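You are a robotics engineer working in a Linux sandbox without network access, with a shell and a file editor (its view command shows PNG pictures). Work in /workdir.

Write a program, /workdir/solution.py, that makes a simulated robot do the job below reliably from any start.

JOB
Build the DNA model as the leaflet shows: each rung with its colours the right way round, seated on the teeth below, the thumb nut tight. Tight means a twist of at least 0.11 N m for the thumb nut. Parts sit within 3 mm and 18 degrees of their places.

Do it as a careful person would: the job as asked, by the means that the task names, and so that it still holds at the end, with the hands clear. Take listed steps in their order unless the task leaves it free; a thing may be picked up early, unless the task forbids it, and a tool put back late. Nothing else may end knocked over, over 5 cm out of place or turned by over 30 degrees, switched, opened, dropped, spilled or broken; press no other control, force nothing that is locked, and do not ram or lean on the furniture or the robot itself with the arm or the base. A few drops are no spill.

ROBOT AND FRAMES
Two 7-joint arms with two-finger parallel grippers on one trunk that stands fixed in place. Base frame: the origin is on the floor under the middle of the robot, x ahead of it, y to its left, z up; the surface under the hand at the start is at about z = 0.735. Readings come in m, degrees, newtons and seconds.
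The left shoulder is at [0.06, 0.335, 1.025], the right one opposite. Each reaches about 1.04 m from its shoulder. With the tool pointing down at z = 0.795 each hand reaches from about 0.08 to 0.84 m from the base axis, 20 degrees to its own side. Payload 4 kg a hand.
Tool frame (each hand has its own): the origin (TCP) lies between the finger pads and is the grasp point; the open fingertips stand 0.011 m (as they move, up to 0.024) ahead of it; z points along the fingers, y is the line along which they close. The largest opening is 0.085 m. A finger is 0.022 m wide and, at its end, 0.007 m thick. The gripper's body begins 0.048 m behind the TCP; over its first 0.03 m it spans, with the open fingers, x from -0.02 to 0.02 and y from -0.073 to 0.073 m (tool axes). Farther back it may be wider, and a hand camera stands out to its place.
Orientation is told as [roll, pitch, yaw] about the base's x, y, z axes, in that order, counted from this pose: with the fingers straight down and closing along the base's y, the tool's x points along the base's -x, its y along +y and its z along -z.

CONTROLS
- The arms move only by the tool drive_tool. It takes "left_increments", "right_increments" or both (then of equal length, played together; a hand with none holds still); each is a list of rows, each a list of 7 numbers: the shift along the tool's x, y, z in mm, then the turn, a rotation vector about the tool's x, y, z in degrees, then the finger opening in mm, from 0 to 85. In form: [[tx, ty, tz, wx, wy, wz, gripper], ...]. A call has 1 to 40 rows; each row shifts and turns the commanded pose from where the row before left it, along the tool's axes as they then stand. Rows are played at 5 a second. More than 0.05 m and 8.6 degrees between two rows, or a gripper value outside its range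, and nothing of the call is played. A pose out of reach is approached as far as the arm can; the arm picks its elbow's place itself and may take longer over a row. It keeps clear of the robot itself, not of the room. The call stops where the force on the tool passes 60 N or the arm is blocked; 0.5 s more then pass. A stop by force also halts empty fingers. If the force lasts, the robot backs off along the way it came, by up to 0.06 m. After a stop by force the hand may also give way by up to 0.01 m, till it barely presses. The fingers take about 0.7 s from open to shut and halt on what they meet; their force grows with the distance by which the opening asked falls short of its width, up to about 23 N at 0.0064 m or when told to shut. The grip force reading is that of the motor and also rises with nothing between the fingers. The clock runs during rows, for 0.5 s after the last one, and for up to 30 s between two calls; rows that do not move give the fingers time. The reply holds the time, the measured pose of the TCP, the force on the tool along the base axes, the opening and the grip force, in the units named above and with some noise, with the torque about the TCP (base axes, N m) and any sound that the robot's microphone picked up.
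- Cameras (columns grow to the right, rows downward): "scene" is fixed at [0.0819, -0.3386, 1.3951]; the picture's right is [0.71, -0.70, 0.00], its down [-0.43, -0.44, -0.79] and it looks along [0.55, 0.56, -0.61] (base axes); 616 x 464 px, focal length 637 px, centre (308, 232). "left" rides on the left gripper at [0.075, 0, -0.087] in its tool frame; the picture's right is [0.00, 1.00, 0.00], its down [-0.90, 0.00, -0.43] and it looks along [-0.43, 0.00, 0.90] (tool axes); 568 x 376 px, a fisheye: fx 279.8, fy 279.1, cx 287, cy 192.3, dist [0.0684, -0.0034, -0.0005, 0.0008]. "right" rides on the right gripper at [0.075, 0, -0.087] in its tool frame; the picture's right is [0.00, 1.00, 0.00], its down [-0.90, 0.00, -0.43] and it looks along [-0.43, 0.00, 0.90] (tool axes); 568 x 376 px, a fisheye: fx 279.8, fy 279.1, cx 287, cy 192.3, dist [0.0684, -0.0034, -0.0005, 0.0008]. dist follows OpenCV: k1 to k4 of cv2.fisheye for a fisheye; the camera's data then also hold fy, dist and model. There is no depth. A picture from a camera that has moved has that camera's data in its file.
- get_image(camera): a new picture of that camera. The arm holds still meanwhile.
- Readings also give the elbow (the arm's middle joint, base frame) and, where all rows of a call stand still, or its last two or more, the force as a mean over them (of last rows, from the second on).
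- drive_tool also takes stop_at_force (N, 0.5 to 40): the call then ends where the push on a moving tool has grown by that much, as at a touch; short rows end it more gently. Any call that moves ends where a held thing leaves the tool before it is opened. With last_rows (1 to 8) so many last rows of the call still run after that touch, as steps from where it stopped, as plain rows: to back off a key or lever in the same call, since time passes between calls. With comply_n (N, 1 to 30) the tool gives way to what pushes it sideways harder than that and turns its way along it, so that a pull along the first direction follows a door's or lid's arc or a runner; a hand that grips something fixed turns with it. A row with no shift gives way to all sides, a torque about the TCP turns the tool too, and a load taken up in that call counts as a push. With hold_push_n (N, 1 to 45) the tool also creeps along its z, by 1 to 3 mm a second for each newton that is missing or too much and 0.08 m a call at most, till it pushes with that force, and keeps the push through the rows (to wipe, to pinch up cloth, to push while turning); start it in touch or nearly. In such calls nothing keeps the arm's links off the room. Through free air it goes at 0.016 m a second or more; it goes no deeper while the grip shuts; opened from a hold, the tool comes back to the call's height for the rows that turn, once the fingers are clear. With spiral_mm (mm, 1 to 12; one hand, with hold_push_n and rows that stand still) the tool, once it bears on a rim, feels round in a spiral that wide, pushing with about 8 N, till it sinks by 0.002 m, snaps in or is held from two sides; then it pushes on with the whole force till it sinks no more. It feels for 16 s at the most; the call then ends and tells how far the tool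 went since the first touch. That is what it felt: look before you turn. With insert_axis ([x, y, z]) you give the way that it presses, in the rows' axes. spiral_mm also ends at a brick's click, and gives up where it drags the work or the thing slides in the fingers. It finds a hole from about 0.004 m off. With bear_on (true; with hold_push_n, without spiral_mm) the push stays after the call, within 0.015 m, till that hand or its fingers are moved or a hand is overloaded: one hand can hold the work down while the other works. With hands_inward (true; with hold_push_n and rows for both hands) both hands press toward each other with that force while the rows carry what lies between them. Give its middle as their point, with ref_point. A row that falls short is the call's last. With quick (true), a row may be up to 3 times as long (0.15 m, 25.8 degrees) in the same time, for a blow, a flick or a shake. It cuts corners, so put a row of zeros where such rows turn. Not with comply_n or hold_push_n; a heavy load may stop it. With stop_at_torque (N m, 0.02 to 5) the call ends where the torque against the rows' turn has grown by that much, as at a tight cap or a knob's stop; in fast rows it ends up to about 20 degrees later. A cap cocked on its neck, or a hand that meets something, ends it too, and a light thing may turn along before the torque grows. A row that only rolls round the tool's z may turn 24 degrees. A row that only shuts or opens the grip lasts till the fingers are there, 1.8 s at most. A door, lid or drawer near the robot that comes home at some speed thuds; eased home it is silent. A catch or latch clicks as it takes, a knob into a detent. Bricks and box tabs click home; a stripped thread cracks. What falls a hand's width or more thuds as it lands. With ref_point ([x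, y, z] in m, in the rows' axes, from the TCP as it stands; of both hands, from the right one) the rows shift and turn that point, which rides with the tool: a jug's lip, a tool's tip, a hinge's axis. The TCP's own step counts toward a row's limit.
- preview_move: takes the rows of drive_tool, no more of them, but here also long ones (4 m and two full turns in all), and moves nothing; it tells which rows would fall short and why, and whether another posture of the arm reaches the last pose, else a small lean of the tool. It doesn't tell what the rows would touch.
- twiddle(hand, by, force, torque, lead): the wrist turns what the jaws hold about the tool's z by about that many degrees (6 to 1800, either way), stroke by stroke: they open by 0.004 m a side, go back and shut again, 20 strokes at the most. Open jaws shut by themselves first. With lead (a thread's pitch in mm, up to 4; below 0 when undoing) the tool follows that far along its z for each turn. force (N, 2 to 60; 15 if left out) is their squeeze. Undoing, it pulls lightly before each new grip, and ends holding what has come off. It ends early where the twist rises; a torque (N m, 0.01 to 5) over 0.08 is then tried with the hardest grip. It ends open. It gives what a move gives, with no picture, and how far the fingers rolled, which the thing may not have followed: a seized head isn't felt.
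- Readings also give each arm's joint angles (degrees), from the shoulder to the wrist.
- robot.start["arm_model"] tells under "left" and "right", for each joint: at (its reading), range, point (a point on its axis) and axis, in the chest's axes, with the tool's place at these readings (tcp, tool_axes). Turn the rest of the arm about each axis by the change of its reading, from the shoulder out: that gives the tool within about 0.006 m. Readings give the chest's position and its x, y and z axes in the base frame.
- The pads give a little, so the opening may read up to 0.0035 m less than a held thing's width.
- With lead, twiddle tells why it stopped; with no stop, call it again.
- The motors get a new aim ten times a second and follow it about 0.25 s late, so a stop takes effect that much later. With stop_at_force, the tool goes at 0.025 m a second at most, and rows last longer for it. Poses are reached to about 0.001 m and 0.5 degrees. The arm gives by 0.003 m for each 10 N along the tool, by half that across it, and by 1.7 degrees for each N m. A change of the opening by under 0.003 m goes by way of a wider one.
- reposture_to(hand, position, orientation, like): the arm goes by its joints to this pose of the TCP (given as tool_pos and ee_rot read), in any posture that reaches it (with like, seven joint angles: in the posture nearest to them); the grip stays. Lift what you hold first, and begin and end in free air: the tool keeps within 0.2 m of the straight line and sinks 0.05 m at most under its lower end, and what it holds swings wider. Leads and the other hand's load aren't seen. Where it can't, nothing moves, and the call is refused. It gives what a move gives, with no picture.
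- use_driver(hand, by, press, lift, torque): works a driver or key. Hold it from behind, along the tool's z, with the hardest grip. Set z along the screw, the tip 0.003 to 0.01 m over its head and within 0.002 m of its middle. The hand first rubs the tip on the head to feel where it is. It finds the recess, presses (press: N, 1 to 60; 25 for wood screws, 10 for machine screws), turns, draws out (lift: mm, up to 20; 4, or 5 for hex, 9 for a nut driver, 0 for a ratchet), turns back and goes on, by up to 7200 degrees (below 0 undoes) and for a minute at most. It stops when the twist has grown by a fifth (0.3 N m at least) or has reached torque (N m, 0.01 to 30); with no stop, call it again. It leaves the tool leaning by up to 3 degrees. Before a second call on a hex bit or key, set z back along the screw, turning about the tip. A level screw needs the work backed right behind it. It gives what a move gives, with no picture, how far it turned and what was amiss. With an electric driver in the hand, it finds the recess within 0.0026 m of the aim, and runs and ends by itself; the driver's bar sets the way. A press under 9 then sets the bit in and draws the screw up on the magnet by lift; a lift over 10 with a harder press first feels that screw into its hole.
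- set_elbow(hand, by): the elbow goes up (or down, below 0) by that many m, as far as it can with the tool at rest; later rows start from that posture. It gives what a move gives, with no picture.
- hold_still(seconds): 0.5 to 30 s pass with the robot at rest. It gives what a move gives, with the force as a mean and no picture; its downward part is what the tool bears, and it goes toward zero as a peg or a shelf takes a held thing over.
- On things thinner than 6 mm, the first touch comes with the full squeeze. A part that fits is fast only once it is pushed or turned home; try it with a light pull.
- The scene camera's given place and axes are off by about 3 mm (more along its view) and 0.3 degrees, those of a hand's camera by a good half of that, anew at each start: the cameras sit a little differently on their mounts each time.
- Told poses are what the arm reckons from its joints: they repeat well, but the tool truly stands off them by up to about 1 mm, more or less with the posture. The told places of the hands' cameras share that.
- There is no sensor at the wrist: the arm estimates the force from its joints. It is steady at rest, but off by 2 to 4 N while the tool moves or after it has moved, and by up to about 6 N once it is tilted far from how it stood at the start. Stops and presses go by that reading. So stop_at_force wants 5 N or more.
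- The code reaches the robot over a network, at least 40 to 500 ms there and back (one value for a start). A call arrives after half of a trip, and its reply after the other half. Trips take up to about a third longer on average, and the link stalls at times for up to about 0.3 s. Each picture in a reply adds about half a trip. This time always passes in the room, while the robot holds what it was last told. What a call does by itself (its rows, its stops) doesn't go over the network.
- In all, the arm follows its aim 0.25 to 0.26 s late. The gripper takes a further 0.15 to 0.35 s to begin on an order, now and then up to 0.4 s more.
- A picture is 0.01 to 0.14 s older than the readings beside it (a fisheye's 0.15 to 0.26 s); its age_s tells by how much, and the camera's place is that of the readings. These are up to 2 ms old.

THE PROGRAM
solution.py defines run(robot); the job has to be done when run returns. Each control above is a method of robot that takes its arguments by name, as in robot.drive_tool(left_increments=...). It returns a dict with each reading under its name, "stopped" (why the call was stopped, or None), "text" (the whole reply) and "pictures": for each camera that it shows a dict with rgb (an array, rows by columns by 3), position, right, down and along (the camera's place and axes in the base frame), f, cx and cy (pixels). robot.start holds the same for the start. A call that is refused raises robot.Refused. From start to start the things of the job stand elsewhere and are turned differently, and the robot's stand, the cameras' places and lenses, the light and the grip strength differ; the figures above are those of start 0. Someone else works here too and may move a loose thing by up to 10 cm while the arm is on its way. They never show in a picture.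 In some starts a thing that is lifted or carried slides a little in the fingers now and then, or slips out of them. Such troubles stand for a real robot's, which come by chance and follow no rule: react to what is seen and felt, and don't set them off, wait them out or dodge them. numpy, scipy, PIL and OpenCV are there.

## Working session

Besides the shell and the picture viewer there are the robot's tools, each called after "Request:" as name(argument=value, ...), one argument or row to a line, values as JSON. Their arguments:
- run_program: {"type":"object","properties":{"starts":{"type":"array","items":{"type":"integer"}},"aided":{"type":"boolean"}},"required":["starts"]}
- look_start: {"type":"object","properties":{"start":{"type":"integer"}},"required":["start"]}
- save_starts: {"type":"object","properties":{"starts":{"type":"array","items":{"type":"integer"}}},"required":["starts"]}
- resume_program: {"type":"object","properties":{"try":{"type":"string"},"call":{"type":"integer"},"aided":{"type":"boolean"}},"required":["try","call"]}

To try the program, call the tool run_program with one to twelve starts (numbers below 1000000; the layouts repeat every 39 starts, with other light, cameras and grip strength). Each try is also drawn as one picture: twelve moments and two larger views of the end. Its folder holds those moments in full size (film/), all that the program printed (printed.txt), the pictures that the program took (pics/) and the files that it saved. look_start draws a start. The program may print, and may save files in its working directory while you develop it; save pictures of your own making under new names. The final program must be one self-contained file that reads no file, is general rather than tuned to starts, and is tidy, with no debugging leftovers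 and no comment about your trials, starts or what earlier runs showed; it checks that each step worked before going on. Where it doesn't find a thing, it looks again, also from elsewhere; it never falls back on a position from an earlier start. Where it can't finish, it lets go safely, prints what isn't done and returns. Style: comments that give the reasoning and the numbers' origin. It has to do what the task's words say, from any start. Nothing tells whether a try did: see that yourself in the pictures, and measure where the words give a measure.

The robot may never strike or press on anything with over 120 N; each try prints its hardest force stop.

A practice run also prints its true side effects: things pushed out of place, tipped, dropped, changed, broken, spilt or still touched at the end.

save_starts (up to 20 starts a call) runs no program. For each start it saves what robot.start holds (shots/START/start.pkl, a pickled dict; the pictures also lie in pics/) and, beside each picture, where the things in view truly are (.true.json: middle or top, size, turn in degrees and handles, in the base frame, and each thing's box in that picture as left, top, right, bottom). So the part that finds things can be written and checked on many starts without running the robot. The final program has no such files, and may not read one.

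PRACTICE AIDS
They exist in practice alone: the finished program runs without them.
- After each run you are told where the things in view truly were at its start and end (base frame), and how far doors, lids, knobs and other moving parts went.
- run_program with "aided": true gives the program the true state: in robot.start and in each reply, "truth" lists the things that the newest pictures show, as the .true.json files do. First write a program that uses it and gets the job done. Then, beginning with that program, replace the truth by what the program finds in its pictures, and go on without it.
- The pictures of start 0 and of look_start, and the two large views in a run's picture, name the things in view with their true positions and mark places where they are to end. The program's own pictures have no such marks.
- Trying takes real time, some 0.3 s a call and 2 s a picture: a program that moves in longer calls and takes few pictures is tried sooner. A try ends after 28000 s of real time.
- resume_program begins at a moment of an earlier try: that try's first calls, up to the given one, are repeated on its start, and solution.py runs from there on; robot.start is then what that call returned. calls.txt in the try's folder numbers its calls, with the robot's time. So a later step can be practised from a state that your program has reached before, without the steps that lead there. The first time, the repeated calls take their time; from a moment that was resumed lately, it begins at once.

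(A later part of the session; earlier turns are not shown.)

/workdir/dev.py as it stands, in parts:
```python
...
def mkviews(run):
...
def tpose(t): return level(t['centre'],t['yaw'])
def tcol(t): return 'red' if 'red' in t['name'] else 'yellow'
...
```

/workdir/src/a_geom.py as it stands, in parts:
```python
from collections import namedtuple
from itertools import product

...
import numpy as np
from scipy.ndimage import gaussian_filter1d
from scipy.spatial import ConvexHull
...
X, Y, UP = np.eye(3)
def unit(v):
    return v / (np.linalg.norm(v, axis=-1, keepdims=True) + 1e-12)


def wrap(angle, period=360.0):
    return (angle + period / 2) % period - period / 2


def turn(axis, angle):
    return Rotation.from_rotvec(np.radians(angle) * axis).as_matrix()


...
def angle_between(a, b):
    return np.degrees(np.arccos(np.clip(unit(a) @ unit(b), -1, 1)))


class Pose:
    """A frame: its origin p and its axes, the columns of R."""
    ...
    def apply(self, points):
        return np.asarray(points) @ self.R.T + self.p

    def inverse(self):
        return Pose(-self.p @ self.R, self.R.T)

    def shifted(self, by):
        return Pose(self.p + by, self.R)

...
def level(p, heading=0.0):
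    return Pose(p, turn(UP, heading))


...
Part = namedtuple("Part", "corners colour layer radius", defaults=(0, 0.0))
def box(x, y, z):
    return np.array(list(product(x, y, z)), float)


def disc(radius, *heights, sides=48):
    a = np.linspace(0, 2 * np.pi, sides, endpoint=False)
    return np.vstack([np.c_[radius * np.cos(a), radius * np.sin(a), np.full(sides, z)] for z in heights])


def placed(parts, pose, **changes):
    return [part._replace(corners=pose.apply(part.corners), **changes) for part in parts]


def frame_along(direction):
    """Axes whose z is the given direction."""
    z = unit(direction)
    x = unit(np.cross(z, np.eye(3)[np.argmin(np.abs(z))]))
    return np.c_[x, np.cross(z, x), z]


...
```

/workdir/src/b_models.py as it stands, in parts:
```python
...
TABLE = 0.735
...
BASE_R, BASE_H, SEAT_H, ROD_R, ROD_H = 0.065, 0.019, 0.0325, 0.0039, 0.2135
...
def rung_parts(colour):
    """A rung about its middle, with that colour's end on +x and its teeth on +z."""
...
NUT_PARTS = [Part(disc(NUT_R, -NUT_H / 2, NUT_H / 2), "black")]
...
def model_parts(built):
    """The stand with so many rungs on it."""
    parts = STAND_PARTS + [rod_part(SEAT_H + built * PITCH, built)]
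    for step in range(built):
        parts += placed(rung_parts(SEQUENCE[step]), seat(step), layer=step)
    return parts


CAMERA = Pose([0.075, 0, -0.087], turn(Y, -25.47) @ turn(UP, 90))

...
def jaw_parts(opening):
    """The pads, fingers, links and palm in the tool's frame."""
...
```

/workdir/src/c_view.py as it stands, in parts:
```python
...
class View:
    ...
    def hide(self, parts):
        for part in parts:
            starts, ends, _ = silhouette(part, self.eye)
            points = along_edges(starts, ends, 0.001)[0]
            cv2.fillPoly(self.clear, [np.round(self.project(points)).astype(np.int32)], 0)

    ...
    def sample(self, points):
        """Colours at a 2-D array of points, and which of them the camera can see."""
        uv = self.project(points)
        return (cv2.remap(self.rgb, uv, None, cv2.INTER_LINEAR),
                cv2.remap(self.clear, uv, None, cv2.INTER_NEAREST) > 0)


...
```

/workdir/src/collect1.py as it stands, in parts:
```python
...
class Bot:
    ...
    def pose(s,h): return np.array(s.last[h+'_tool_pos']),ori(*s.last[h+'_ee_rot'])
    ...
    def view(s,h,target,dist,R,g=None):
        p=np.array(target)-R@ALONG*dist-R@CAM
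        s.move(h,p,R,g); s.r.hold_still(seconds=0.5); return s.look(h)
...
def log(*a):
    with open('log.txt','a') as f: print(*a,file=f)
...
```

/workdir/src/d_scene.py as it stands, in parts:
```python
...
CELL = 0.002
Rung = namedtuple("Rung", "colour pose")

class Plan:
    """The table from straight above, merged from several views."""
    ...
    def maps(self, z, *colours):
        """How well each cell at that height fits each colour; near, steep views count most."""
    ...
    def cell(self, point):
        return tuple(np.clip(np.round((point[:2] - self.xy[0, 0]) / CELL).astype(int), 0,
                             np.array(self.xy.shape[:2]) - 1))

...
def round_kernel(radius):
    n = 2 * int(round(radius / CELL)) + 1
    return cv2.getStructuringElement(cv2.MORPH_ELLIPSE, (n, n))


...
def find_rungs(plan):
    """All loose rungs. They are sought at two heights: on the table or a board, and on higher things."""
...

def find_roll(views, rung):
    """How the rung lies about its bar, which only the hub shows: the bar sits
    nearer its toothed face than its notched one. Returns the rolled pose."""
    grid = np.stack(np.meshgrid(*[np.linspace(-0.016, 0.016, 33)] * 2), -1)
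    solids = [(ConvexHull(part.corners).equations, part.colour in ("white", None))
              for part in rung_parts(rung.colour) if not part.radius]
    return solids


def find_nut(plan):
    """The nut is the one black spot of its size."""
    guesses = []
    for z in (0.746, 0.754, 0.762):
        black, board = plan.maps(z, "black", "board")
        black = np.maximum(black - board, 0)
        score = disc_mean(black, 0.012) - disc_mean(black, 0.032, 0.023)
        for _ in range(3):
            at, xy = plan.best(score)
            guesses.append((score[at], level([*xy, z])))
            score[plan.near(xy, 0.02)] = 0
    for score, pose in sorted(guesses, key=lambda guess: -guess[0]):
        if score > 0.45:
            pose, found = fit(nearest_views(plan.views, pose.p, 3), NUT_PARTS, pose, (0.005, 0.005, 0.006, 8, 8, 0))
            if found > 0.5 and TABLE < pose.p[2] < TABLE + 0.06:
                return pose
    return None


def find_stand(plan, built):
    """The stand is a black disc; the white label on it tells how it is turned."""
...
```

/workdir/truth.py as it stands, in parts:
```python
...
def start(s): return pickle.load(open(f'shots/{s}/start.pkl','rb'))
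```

View /workdir/v/a.png

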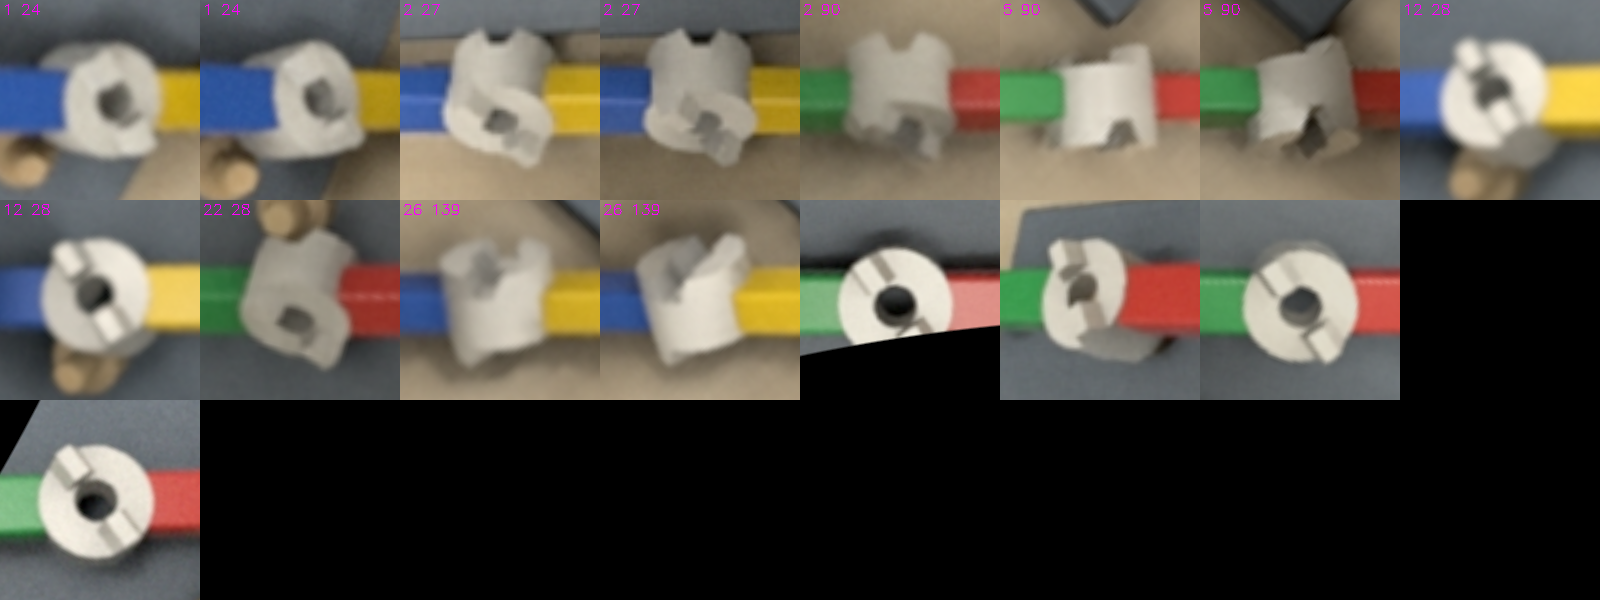

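```bash
cd /workdir && python - <<'E'
s=open('/workdir/src/d_scene.py').read()
i=s.index('def find_roll'); j=s.index('def find_nut')
s=s[:i]+'''class HubModel:
    """A rung's hub in half-millimetre voxels, to tell how the rung is rolled about its bar.

    The bar and the balls look alike at any roll. The hub does not: it has
    tapered teeth on top, a notch below, and a dark bore.
    """

    STEP, HALF = 0.0005, 34

    def __init__(self):
        self.ticks = np.arange(-self.HALF, self.HALF + 1) * self.STEP
        x, y, z = np.meshgrid(self.ticks, self.ticks, self.ticks, indexing="ij")
        r = np.hypot(x, y)
        along, across, _ = np.moveaxis(np.stack([x, y, z], -1) @ turn(UP, 90 + TWIST), -1, 0)
        notch = (z < 0.0038 - HUB_UNDER) & (np.abs(x) < 0.0039 - 0.5 * (z + HUB_UNDER))
        body = (r < HUB_R) & (z > -HUB_UNDER) & (z < HUB_OVER) & ~notch
        teeth = ((np.abs(along) < 0.0118) & (z >= HUB_OVER) & (z < 0.0095)
                 & (np.abs(across) < 0.0035 - 0.5 * (z - HUB_OVER)))
        bar = (np.abs(y) < 0.0055) & (np.abs(z) < 0.0042) & (r >= HUB_R)
        self.kind = ((body | teeth) & (r > 0.0043)) + 2 * (bar & (x > 0)) + 3 * (bar & (x < 0))
        solid = np.float32(self.kind > 0)
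        self.normal = -unit(np.stack(np.gradient(gaussian_filter(solid, 1.0)), -1))
        self.shut_in = gaussian_filter(solid, 6.0) * (1 + 2 * (r < 0.005))

    def misfit(self, view, pose):
        """What is left of the picture round the hub once the best lighting of the model is taken off."""
        grid = np.stack(np.meshgrid(self.ticks[2:-2:2], self.ticks[2:-2:2]), -1)
        ray = unit(pose.p - view.eye)
        side = unit(np.cross(ray, pose.R[:, 0]))
        plane = grid @ np.array([np.cross(side, ray), side])
        rgb, seen = view.sample(pose.p + plane)
        cells = np.round((plane[:, :, None] + self.ticks[:, None] * ray) @ pose.R / self.STEP).astype(int)
        cells = np.moveaxis(np.clip(cells + self.HALF, 0, 2 * self.HALF), -1, 0)
        first = np.argmax(self.kind[tuple(cells)] > 0, axis=-1)
        hit = tuple(np.take_along_axis(c, first[..., None], -1)[..., 0] for c in cells)
        kind, normal = self.kind[hit], self.normal[hit] @ pose.R.T
        light = np.dstack([np.ones(kind.shape), normal, np.abs(normal[..., 2]), self.shut_in[hit]])
        ground = np.dstack([np.ones(kind.shape), 100 * grid, (100 * grid) ** 2])
        terms = np.dstack([(kind == 0)[..., None] * ground, (kind == 1)[..., None] * light,
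                           (kind == 2)[..., None] * light[..., :1], (kind == 3)[..., None] * light[..., :1]])
        use = seen & (np.linalg.norm(grid, axis=-1) < 0.0155)
        if use.sum() < 200:
            return 0.0
        terms, rgb = gaussian_filter(terms, (0.7, 0.7, 0))[use], rgb[use]
        rest = rgb - terms @ np.linalg.lstsq(terms, rgb, rcond=None)[0]
        # Hue varies less than light does, so it counts threefold.
        light_off = rest.mean(-1, keepdims=True)
        return float(np.log(np.mean(np.linalg.norm(np.c_[light_off, 3 * (rest - light_off)], axis=-1))))

    def roll(self, views, rung):
        """The angle about its bar by which the rung is off the given pose."""
        parts = [part if part.radius else part._replace(colour=None) for part in rung_parts(rung.colour)]
        poses = [fit([view], parts, rung.pose, (0.001, 0.001, 0.001, 0, 1, 1), reaches=(3, 2))[0] for view in views]
        self.costs = [sum(self.misfit(view, pose @ Pose(R=turn(X, angle))) for view, pose in zip(views, poses)) for angle in range(-180, 180, 10)]
        return range(-180, 180, 10)[int(np.argmin(self.costs))]


'''+s[j:]
open('/workdir/src/d_scene.py','w').write(s)
E
sed -i 's/^from scipy.ndimage import gaussian_filter1d/from scipy.ndimage import gaussian_filter, gaussian_filter1d/' src/a_geom.py
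cat > t1.py <<'E'
from dev import *
HM=HubModel(); A=np.arange(-180,180,10)
def test(s,V,t):
    P,q=fit(V,rung_parts(tcol(t)),tpose(t),(0.002,0.002,0.001,0,10,3)); t0=time.time(); r=HM.roll(V,Rung(tcol(t),P)); c=np.array(HM.costs)
    print(s,len(V),V[0].tag,'truth',t['tilt'],'roll',r,'pitch %.0f'%P.tilt,'margin %.2f'%((c[abs(wrap(A-r))>35].min()-c.min())/len(V)),A[abs(wrap(A-r))>35][c[abs(wrap(A-r))>35].argmin()],'t %.1f'%(time.time()-t0))
for s in (1,2,5,12,22,26):
    W=mkviews(f'009_start{s}'); O=[v for v in W if 'odd' in v.tag]
    for V in zip(O[::2],O[1::2]):
        v=V[0]; t=min(v.truth,key=lambda t:np.linalg.norm(V[1].tool.p[:2]-t['centre'][:2]) if ' and ' in t['name'] else 9)
        if any(u['centre']==t['centre'] for u in V[1].truth): test(s,V,t)
    V=[v for v in W if 'hover' in v.tag]
    for t in sorted([t for t in V[1].truth if ' and ' in t['name']],key=lambda t:np.linalg.norm(V[1].tool.p-t['centre']))[:2]: test(s,V,t)
E
python t1.py
```

```text
1 2 009_left_odd truth 24 roll -20 pitch 15 margin 0.55 160 t 0.2
1 2 011_right_odd truth 0 roll 0 pitch 0 margin 0.34 -170 t 0.2
1 2 013_left_hover truth 0 roll 0 pitch 1 margin 0.46 -100 t 0.2
1 2 013_left_hover truth 0 roll 0 pitch 0 margin 0.42 -100 t 0.2
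2 2 009_left_odd truth 27 roll 30 pitch 1 margin 0.35 -160 t 0.2
2 2 013_right_odd truth 0 roll 0 pitch 0 margin 0.12 -180 t 0.2
2 2 015_left_hover truth 0 roll 0 pitch 0 margin 0.55 -100 t 0.2
2 2 015_left_hover truth 0 roll 0 pitch 0 margin 0.45 -100 t 0.2
5 2 009_right_odd truth 90 roll -90 pitch 2 margin 0.25 100 t 0.2
5 2 011_right_odd truth 0 roll 0 pitch 0 margin 0.12 -180 t 0.2
5 2 013_left_hover truth 0 roll 0 pitch 0 margin 0.57 -180 t 0.2
5 2 013_left_hover truth 0 roll 0 pitch 0 margin 0.42 -100 t 0.2
12 2 009_left_odd truth 28 roll -30 pitch 1 margin 0.23 160 t 0.2
12 2 011_right_odd truth 0 roll 0 pitch 0 margin 0.23 -170 t 0.2
12 2 013_left_hover truth 0 roll 0 pitch 1 margin 0.34 -100 t 0.2
12 2 013_left_hover truth 0 roll 0 pitch 1 margin 0.44 -100 t 0.2
22 2 011_right_odd truth 0 roll 0 pitch 0 margin 0.11 -180 t 0.2
22 2 013_left_hover truth 0 roll 0 pitch 0 margin 0.37 170 t 0.2
22 2 013_left_hover truth 0 roll 0 pitch 1 margin 0.43 -100 t 0.2
26 2 009_left_odd truth 139 roll 140 pitch 6 margin 0.33 -40 t 0.2
26 2 011_right_odd truth 0 roll 0 pitch 0 margin 0.13 -180 t 0.2
26 2 013_left_hover truth 0 roll 0 pitch 1 margin 0.48 -180 t 0.2
26 2 013_left_hover truth 12 roll -10 pitch 11 margin 0.47 -180 t 0.2
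```

```bash
cd /workdir && python - <<'E'
s=open('/workdir/src/d_scene.py').read()
s=s.replace('''        self.costs = [sum(self.misfit(view, pose @ Pose(R=turn(X, angle))) for view, pose in zip(views, poses)) for angle in range(-180, 180, 10)]
        return range(-180, 180, 10)[int(np.argmin(self.costs))]
''','''        return min(range(-180, 180, 10), key=lambda angle: sum(
            self.misfit(view, pose @ Pose(R=turn(X, angle))) for view, pose in zip(views, poses)))
''')
s=s.replace('Rung = namedtuple("Rung", "colour pose")','''# A loose rung: the colour at its pose's +x end, and its roll about the bar once that has been seen.
Rung = namedtuple("Rung", "colour pose roll", defaults=(None,))''')
s+='''

def regions(mask, smallest):
    """Yields each connected region of at least that area."""
    count, labels, stats, _ = cv2.connectedComponentsWithStats(np.uint8(mask))
    for i in range(1, count):
        if stats[i, cv2.CC_STAT_AREA] * CELL ** 2 > smallest:
            yield labels == i


def opened(mask, radius):
    return cv2.morphologyEx(np.uint8(mask), cv2.MORPH_OPEN, round_kernel(radius)) > 0


def find_boards(plan):
    """The poses of the grey boards, turned so that their pegs stand at PEGS."""
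    board, = plan.maps(TABLE + BOARD_H, "board")
    for region in regions(opened(board > 0.4, 0.004), 0.02):
        middle, _, angle = cv2.minAreaRect(np.float32(1000 * plan.xy[region]))
        poses = [level([middle[0] / 1000, middle[1] / 1000, TABLE], angle + quarter) for quarter in (0, 90)]
        yield min(poses, key=lambda pose: sum(board[plan.cell(p)] for p in pose.apply(PEGS)))


class Scene:
    """What a survey shows: the parts, the points to keep clear of, and the free table."""

    def __init__(self, views, built):
        self.plan = plan = Plan(views)
        self.built = built
        self.stand = find_stand(plan, built)
        if self.stand is None:
            return
        for view in views:
            view.hide(placed(model_parts(built), self.stand))
        self.rungs = [rung for rung in find_rungs(plan) if np.linalg.norm((rung.pose.p - self.stand.p)[:2]) > 0.018]
        self.nut = find_nut(plan)
        boards = list(find_boards(plan))
        wood, white, anything = plan.maps(TABLE, "wood", "white", "any")
        # Cells that the model hides in every view count as bare, but only next to it.
        bare = (wood > 0.35) | ((anything < 0.5) & plan.near(self.stand.p, 0.15))
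        known = plan.near(self.stand.p, BASE_R + 0.02)
        for pose in boards:
            known |= np.abs((plan.xy - pose.p[:2]) @ pose.R[:2, :2]).max(-1) < BOARD_HALF + 0.012
        for pose in [rung.pose for rung in self.rungs] + [self.nut] * (self.nut is not None):
            known |= plan.near(pose.p, 0.075)
        self.room = cv2.distanceTransform(np.uint8(np.pad(~opened(~bare, 0.003), 1)), cv2.DIST_L2, 5)[1:-1, 1:-1] * CELL
        self.fixed = np.vstack([pose.apply(BOARD_POINTS) for pose in boards] + [
            self.clutter(opened(~bare & ~known, 0.008)), self.leaflet(opened((white > 0.6) & ~bare, 0.004))])

    def clutter(self, mask):
        """Unknown things are taken to be as high as the folded clothes, 45 mm."""
        xy = self.plan.xy[::3, ::3][mask[::3, ::3]]
        return np.vstack([np.c_[xy, np.full(len(xy), TABLE + h)] for h in (0.015, 0.03, 0.045)])

    def leaflet(self, white):
        """The leaflet rises from the near edge of its white sheet, 0.265 high and leaning back by 29 degrees."""
        points = [np.zeros((0, 3))]
        for region in regions(white & (self.plan.xy[..., 0] > 0.6), 0.01):
            columns = np.flatnonzero(region.any(0))[::3]
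            foot = np.c_[self.plan.xy[region.argmax(0)[columns], columns], np.full(len(columns), TABLE)]
            points += [foot + h * np.array([0.55, 0, 1]) for h in np.arange(0, 0.266, 0.006)]
        return np.vstack(points)

    def obstacles(self, but=None):
        """Points on everything except the one thing (a rung, "nut" or "stand") that is to be touched."""
        clouds = [self.fixed] + [rung.pose.apply(RUNG_POINTS) for rung in self.rungs if rung is not but]
        if but != "nut" and self.nut is not None:
            clouds.append(self.nut.apply(NUT_POINTS))
        if but != "stand":
            clouds.append(self.stand.apply(model_points(self.built)))
        return np.vstack(clouds)
'''
open('/workdir/src/d_scene.py','w').write(s)
s=open('/workdir/src/a_geom.py').read()
s=s.replace('''def frame_along''','''def surface(parts, spacing=0.003):
    """Points spread over the parts' faces."""
    points = []
    for part in parts:
        corners = part.corners + part.radius * unit(box(*[np.linspace(-1, 1, 4)] * 3)) if part.radius else part.corners
        for a, b, c in corners[ConvexHull(corners, qhull_options="QJ").simplices]:
            ticks = np.linspace(0, 1, int(np.linalg.norm([b - a, c - a, c - b], axis=1).max() / spacing) + 2)
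            u, v = [t.reshape(-1, 1) for t in np.meshgrid(ticks, ticks)]
            points.append(a + u * (b - a + v * (c - b)))
    points = np.vstack(points)
    return points[np.unique(np.round(points / spacing), axis=0, return_index=True)[1]]


def frame_along''').replace('from itertools import product','from functools import lru_cache\nfrom itertools import product')
open('/workdir/src/a_geom.py','w').write(s)
s=open('/workdir/src/b_models.py').read()
s=s.replace('''CAMERA = Pose''','''@lru_cache(None)
def model_points(built):
    return surface(model_parts(built), 0.006)


BOARD_HALF, BOARD_H = 0.115, 0.008
PEGS = box((-0.062, 0.062), (-0.085, 0, 0.085), [0])
BOARD_POINTS = np.vstack([box(*[np.linspace(-BOARD_HALF, BOARD_HALF, 58)] * 2, [BOARD_H])] + [
    peg + surface([Part(disc(0.007, BOARD_H, 0.016, sides=12), None), Part(disc(0.003, 0.016, 0.025, sides=8), None)])
    for peg in PEGS])
RUNG_POINTS, NUT_POINTS = surface(rung_parts("red")), surface(NUT_PARTS)

CAMERA = Pose''')
s+='''

# Behind the jaws: the camera on its bracket, a box opposite it, a second housing, and the wrist.
WRIST_SHAPES = [np.vstack([box((0.065, 0.097), (-0.016, 0.016), (-0.116, -0.082)), box([0.04], (-0.01, 0.01), [-0.12])]),
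                box((-0.056, -0.03), (-0.02, 0.02), (-0.12, -0.081)),
                box((0, 0.08), (-0.048, 0.048), (-0.175, -0.133)),
                box((-0.02, 0.02), (-0.043, 0.043), (-0.1, -0.07)),
                disc(0.043, -0.098, -0.2, sides=8),
                disc(0.055, -0.2, -0.37, sides=8)]


@lru_cache(None)
def hand_hulls(opening):
    return [ConvexHull(corners) for corners in [part.corners for part in jaw_parts(opening)] + WRIST_SHAPES]


def clearance(tools, opening, obstacles, enough=0.03):
    """The least gap between the hand, at any of these poses, and the obstacles; counted up to enough."""
    gap = enough
    for tool in tools:
        local = tool.inverse().apply(obstacles)
        local = local[np.abs(local[:, 1]) < 0.08 + enough]
        local = local[(np.abs(local[:, 0] - 0.02) < 0.08 + enough) & (local[:, 2] < 0.025 + enough)]
        for hull in hand_hulls(opening):
            near = local[((local > hull.min_bound - gap) & (local < hull.max_bound + gap)).all(1)]
            if len(near):
                gap = min(gap, (near @ hull.equations[:, :3].T + hull.equations[:, 3]).max(1).min())
    return gap


def lowest_point(tool, opening):
    return min(tool.apply(hull.points)[:, 2].min() for hull in hand_hulls(opening))
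'''
open('/workdir/src/b_models.py','w').write(s)
E
cat > src/e_hand.py <<'E'


# ---------------------------------------------------------------- the arms

DOWN = np.diag([-1.0, 1.0, -1.0])
SAFE_Z = 1.01


class Setback(Exception):
    """A step did not go as meant; the caller makes the hand safe and looks again."""


def pointing_down(p, camera_side=180.0, lean=0.0):
    """A tool pose with its camera on that bearing, and the wrist leaning that way too."""
    return Pose(p, turn(UP, camera_side) @ turn(Y, lean) @ turn(X, 180))


def between(start, end, shift, swing):
    """Poses from just after start up to end, at most that far apart."""
    spin = Rotation.from_matrix(start.R.T @ end.R).as_rotvec()
    count = max(np.linalg.norm(end.p - start.p) / shift, np.degrees(np.linalg.norm(spin)) / swing)
    shares = np.linspace(0, 1, int(count) + 2)[1:]
    return [Pose(start.p + s * (end.p - start.p), start.R @ Rotation.from_rotvec(s * spin).as_matrix()) for s in shares]


def along(path, shift, swing):
    return [pose for start, end in zip(path, path[1:]) for pose in between(start, end, shift, swing)]


def rows_for(path, opening):
    steps = [start.inverse() @ end for start, end in zip(path, path[1:])]
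    return [[*map(float, 1000 * step.p), *map(float, Rotation.from_matrix(step.R).as_rotvec(degrees=True)),
             float(1000 * opening)] for step in steps]


class Hand:
    """One arm with its gripper and camera."""

    def __init__(self, robot, name):
        self.robot, self.name, self.side = robot, name, 1 if name == "left" else -1
        self.reply = robot.start
        self.opening = min(self.read("gripper_width"), 0.085)
        self.drift, self.mount_error, self.wood = np.zeros(3), np.zeros(3), np.ones(3)
        model = robot.start["arm_model"][name]
        shoulder, elbow, wrist = np.array(model["point"])[[1, 3, 5]]
        self.shoulder = shoulder + robot.start["chest position"]
        self.links = np.linalg.norm([elbow - shoulder, wrist - elbow, model["tcp"] - wrist], axis=1)
        self.hub = np.array([0.38, 0.1 + 0.27 * self.side, 1.03])

    def read(self, what):
        return np.array(self.reply[f"{self.name}_{what}"])

    @property
    def pose(self):
        """The tool's pose in the frame of the last picture, which the readings miss by up to 1 mm."""
        R = Rotation.from_euler("xyz", self.read("ee_rot"), degrees=True).as_matrix() @ DOWN
        return Pose(self.read("tool_pos") - self.drift, R)

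    def posture(self, tool, swivel=30):
        """For a tool pose: how far the arm is from its limits (0 at one of them), and joint 7's angle.

        The elbow is taken to stand up and 30 degrees outward, as the arm likes to hold it.
        """
        upper, fore, hand = self.links
        wrist = tool.p - hand * tool.R[:, 2]
        span = np.linalg.norm(wrist - self.shoulder)
        ahead = (wrist - self.shoulder) / span
        up = turn(ahead, -self.side * swivel) @ unit(UP - ahead * ahead[2])
        c = np.clip((upper ** 2 + span ** 2 - fore ** 2) / (2 * upper * span), -1, 0.9999)
        upper_arm = c * ahead + np.sqrt(1 - c * c) * up
        forearm = wrist - self.shoulder - upper * upper_arm
        hinge = np.cross(forearm, tool.R[:, 2])
        joint5 = angle_between(np.cross(upper_arm, forearm), hinge)
        joint6 = angle_between(forearm, tool.R[:, 2])
        joint7 = wrap(180 + self.side * np.degrees(np.arctan2(hinge @ tool.R[:, 0], hinge @ tool.R[:, 1])))
        # One unit of ease is 0.1 m of reach or 25 degrees of a joint. Joint 6 near 0 locks the wrist.
        ease = min((upper + fore - 0.006 - span) / 0.1, (span - 0.27) / 0.1, (115 - joint6) / 25, (joint6 - 15) / 25,
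                   (170 - joint5) / 25, (self.side * (wrist[1] - 0.05) + 0.3) / 0.1)
        return ease, joint7

    def ease(self, tools):
        return min(self.posture(tool)[0] for tool in tools)

    def at_hub(self, joint7):
        """The upright pose, near the trunk and above everything, at which joint 7 has that angle."""
        straight = self.posture(pointing_down(self.hub))[1]
        return pointing_down(self.hub, 180 + self.side * (straight - joint7))

    def can(self, path):
        """Whether the arm itself says that it can follow these poses."""
        rows = rows_for([self.pose] + along([self.pose] + path, 0.5, 100), self.opening)
        self.said = self.robot.preview_move(**{self.name + "_increments": rows})["text"]
        return "fall short" not in self.said

    def drive(self, rows, **options):
        """Plays rows; tells whether all of them were played."""
        for first in range(0, len(rows), 40):
            self.reply = self.robot.drive_tool(**{self.name + "_increments": rows[first:first + 40]}, **options)
            if self.reply["stopped"]:
                log("stopped", self.name, self.reply["stopped"], self.pose.p, self.read("force"))  #dbg
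                return False
        return True

    def move(self, *path, pace=0.04, rest=0, **options):
        """Goes through the poses at pace metres a row, and stands still for rest more rows."""
        poses = [self.pose] + along([self.pose, *path], pace, 8)
        return self.drive(rows_for(poses + poses[-1:] * rest, self.opening), **options)
E
cat > mk.py <<'E'
import glob,sys,re
src=''.join(open(f).read() for f in sorted(glob.glob('/workdir/src/[a-z]_*.py')))
if 'final' in sys.argv:
    src=''.join(l for l in src.splitlines(True) if '#dbg' not in l)
else:
    src+=open('/workdir/src/dbg.py').read()
    for a in sys.argv[1:]: src+='\n'+open(a).read()
open('/workdir/solution.py','w').write(src)
compile(src,'s','exec'); print(len(src.splitlines()),'lines')
E
cat > src/dbg.py <<'E'


import pickle, time
np.set_printoptions(precision=4, suppress=True, linewidth=200)
NOW = [0.0]
def log(*a):
    with open('log.txt', 'a') as f: print('%6.1f' % NOW[0], *[round(float(x), 4) if isinstance(x, (float, np.floating)) else x for x in a], file=f)
COUNT = [0]
def keep(view, tag, hand):
    COUNT[0] += 1
    pickle.dump(dict(lens=view.lens, opening=float(hand.read('gripper_width')), err=hand.mount_error, wood=hand.wood, hand=hand.name, reading=hand.read('tool_pos')), open('v%03d_%s.pkl' % (COUNT[0], tag), 'wb'))
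    return COUNT[0]
def eul(P): return np.r_[P.p * 1000, Rotation.from_matrix(P.R).as_euler('xyz', degrees=True)].round(1)
E
cat > src/x_prev.py <<'E'
def holding(s=0.0, lean=35, out=0.006, depth=0.007, yaw=0):
    R = pointing_down((0, 0, 0), -yaw, lean).R
    return Pose(s * X + turn(UP, -yaw) @ [out, 0, -depth] - R @ [0.011, 0, 0.024], R)
def run(robot):
    H = [Hand(robot, n) for n in ('left', 'right')]
    for h in H: h.move(pointing_down([0.3, 0.05 + 0.5 * h.side, 1.03]))
    G = holding(yaw=7); out = []
    for h in H:
        h.move(pointing_down(h.hub)); log(h.read('joint angles'), h.posture(h.pose))
        for S in ((0.4, 0.14), (0.5, 0.15), (0.6, 0.15), (0.68, 0.1), (0.55, 0.03)):
            for az in range(0, 360, 15):
                T = lambda z: level([*S, z], az) @ G
                path = [T(0.985), T(0.975).shifted(T(1).R[:, 1] * 0.04), T(0.975).shifted(T(1).R[:, 1] * -0.04), T(0.965), T(0.87), T(0.777)]
                e = h.ease(path); q = np.unwrap([h.posture(p)[1] for p in path], period=360)
                if e < -0.5: continue
                res = []
                for w in (0, -360 * np.sign(q[0])):
                    if abs(q[0] + w) > 230: continue
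                    j = np.clip(q[0] + w, -165, 165); now = h.read('joint angles')[6]
                    ok = h.can([h.at_hub(a) for a in np.linspace(now, j, 4)] + path); res.append((ok, h.said[:230]))
                out.append((h.name, S, az, e, q, res))
        h.move(pointing_down([0.3, 0.05 + 0.5 * h.side, 1.03]))
    pickle.dump(out, open('prev.pkl', 'wb'))
E
mv src/x_prev.py src/xprev.py; python mk.py src/xprev.py
```

```text
816 lines
```

Request:
run_program(
  starts=[0],
)

```text
start 0: the program ran to its end; ended at 90 s after 189 calls; force stops 0; side effects: none; picture: runs/011_start0/film.png
truly, at the start (base frame, m): helix stand middle [0.588, 0.179, 0.842], turned 9.0 degrees; green and red rung middle [0.481, 0.541, 0.745], turned -141.0 degrees; blue and yellow rung middle [0.709, 0.5, 0.761], turned -91.0 degrees; green and red rung middle [0.626, 0.014, 0.761], turned -94.0 degrees; blue and yellow rung middle [0.538, 0.378, 0.761], turned -91.0 degrees; blue and yellow rung middle [0.708, 0.376, 0.761], turned -91.0 degrees; green and red rung middle [0.617, -0.11, 0.761], turned -94.0 degrees; blue and yellow rung middle [0.624, 0.501, 0.761], turned -91.0 degrees; green and red rung middle [0.541, 0.02, 0.761], turned -94.0 degrees; green and red rung middle [0.711, 0.007, 0.761], turned -94.0 degrees; blue and yellow rung middle [0.623, 0.377, 0.761], turned -91.0 degrees; green and red rung middle [0.532, -0.104, 0.761], turned -94.0 degrees; thumb nut middle [0.702, -0.116, 0.758], turned -94.0 degrees; rung board middle [0.621, -0.048, 0.747], turned -94.0 degrees; folded blue t-shirt middle [0.626, -0.367, 0.766], turned -89.0 degrees; folded green t-shirt middle [0.628, -0.363, 0.745], turned -91.0 degrees
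truly, at the end (base frame, m): helix stand middle [0.588, 0.179, 0.842], turned 9.0 degrees; green and red rung middle [0.481, 0.541, 0.745], turned -141.0 degrees; blue and yellow rung middle [0.709, 0.5, 0.761], turned -91.0 degrees; green and red rung middle [0.626, 0.014, 0.761], turned -94.0 degrees; blue and yellow rung middle [0.538, 0.378, 0.761], turned -91.0 degrees; blue and yellow rung middle [0.708, 0.376, 0.761], turned -91.0 degrees; green and red rung middle [0.617, -0.11, 0.761], turned -94.0 degrees; blue and yellow rung middle [0.624, 0.501, 0.761], turned -91.0 degrees; green and red rung middle [0.541, 0.02, 0.761], turned -94.0 degrees; green and red rung middle [0.711, 0.007, 0.761], turned -94.0 degrees; blue and yellow rung middle [0.623, 0.377, 0.761], turned -91.0 degrees; green and red rung middle [0.532, -0.104, 0.761], turned -94.0 degrees; thumb nut middle [0.702, -0.116, 0.758], turned -94.0 degrees; folded blue t-shirt middle [0.626, -0.367, 0.766], turned -89.0 degrees; folded green t-shirt middle [0.628, -0.363, 0.745], turned -91.0 degrees; rung board middle [0.624, 0.439, 0.747], turned -91.0 degrees
```

```bash
cd /workdir && ls && ls runs && wc -l src/*.py
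```

```text
col.py
dev.py
ds.py
hb.py
kin.py
leaf.py
lib0.py
loc.py
mk.py
pics
runs
shots
solution.py
src
start0
t1.py
t2.py
t3.py
truth.py
v
vis.py
003_start26
004_start0
005_start0
006_start0
007_start3
007_start34
008_start0
008_start2
008_start39
008_start78
009_start1
009_start12
009_start2
009_start22
009_start26
009_start5
010_start0
011_start0
  149 src/a_geom.py
  123 src/b_models.py
  132 src/c_view.py
   81 src/collect1.py
  268 src/d_scene.py
   13 src/dbg.py
  107 src/e_hand.py
   18 src/v0.py
   23 src/xprev.py
  914 total
```

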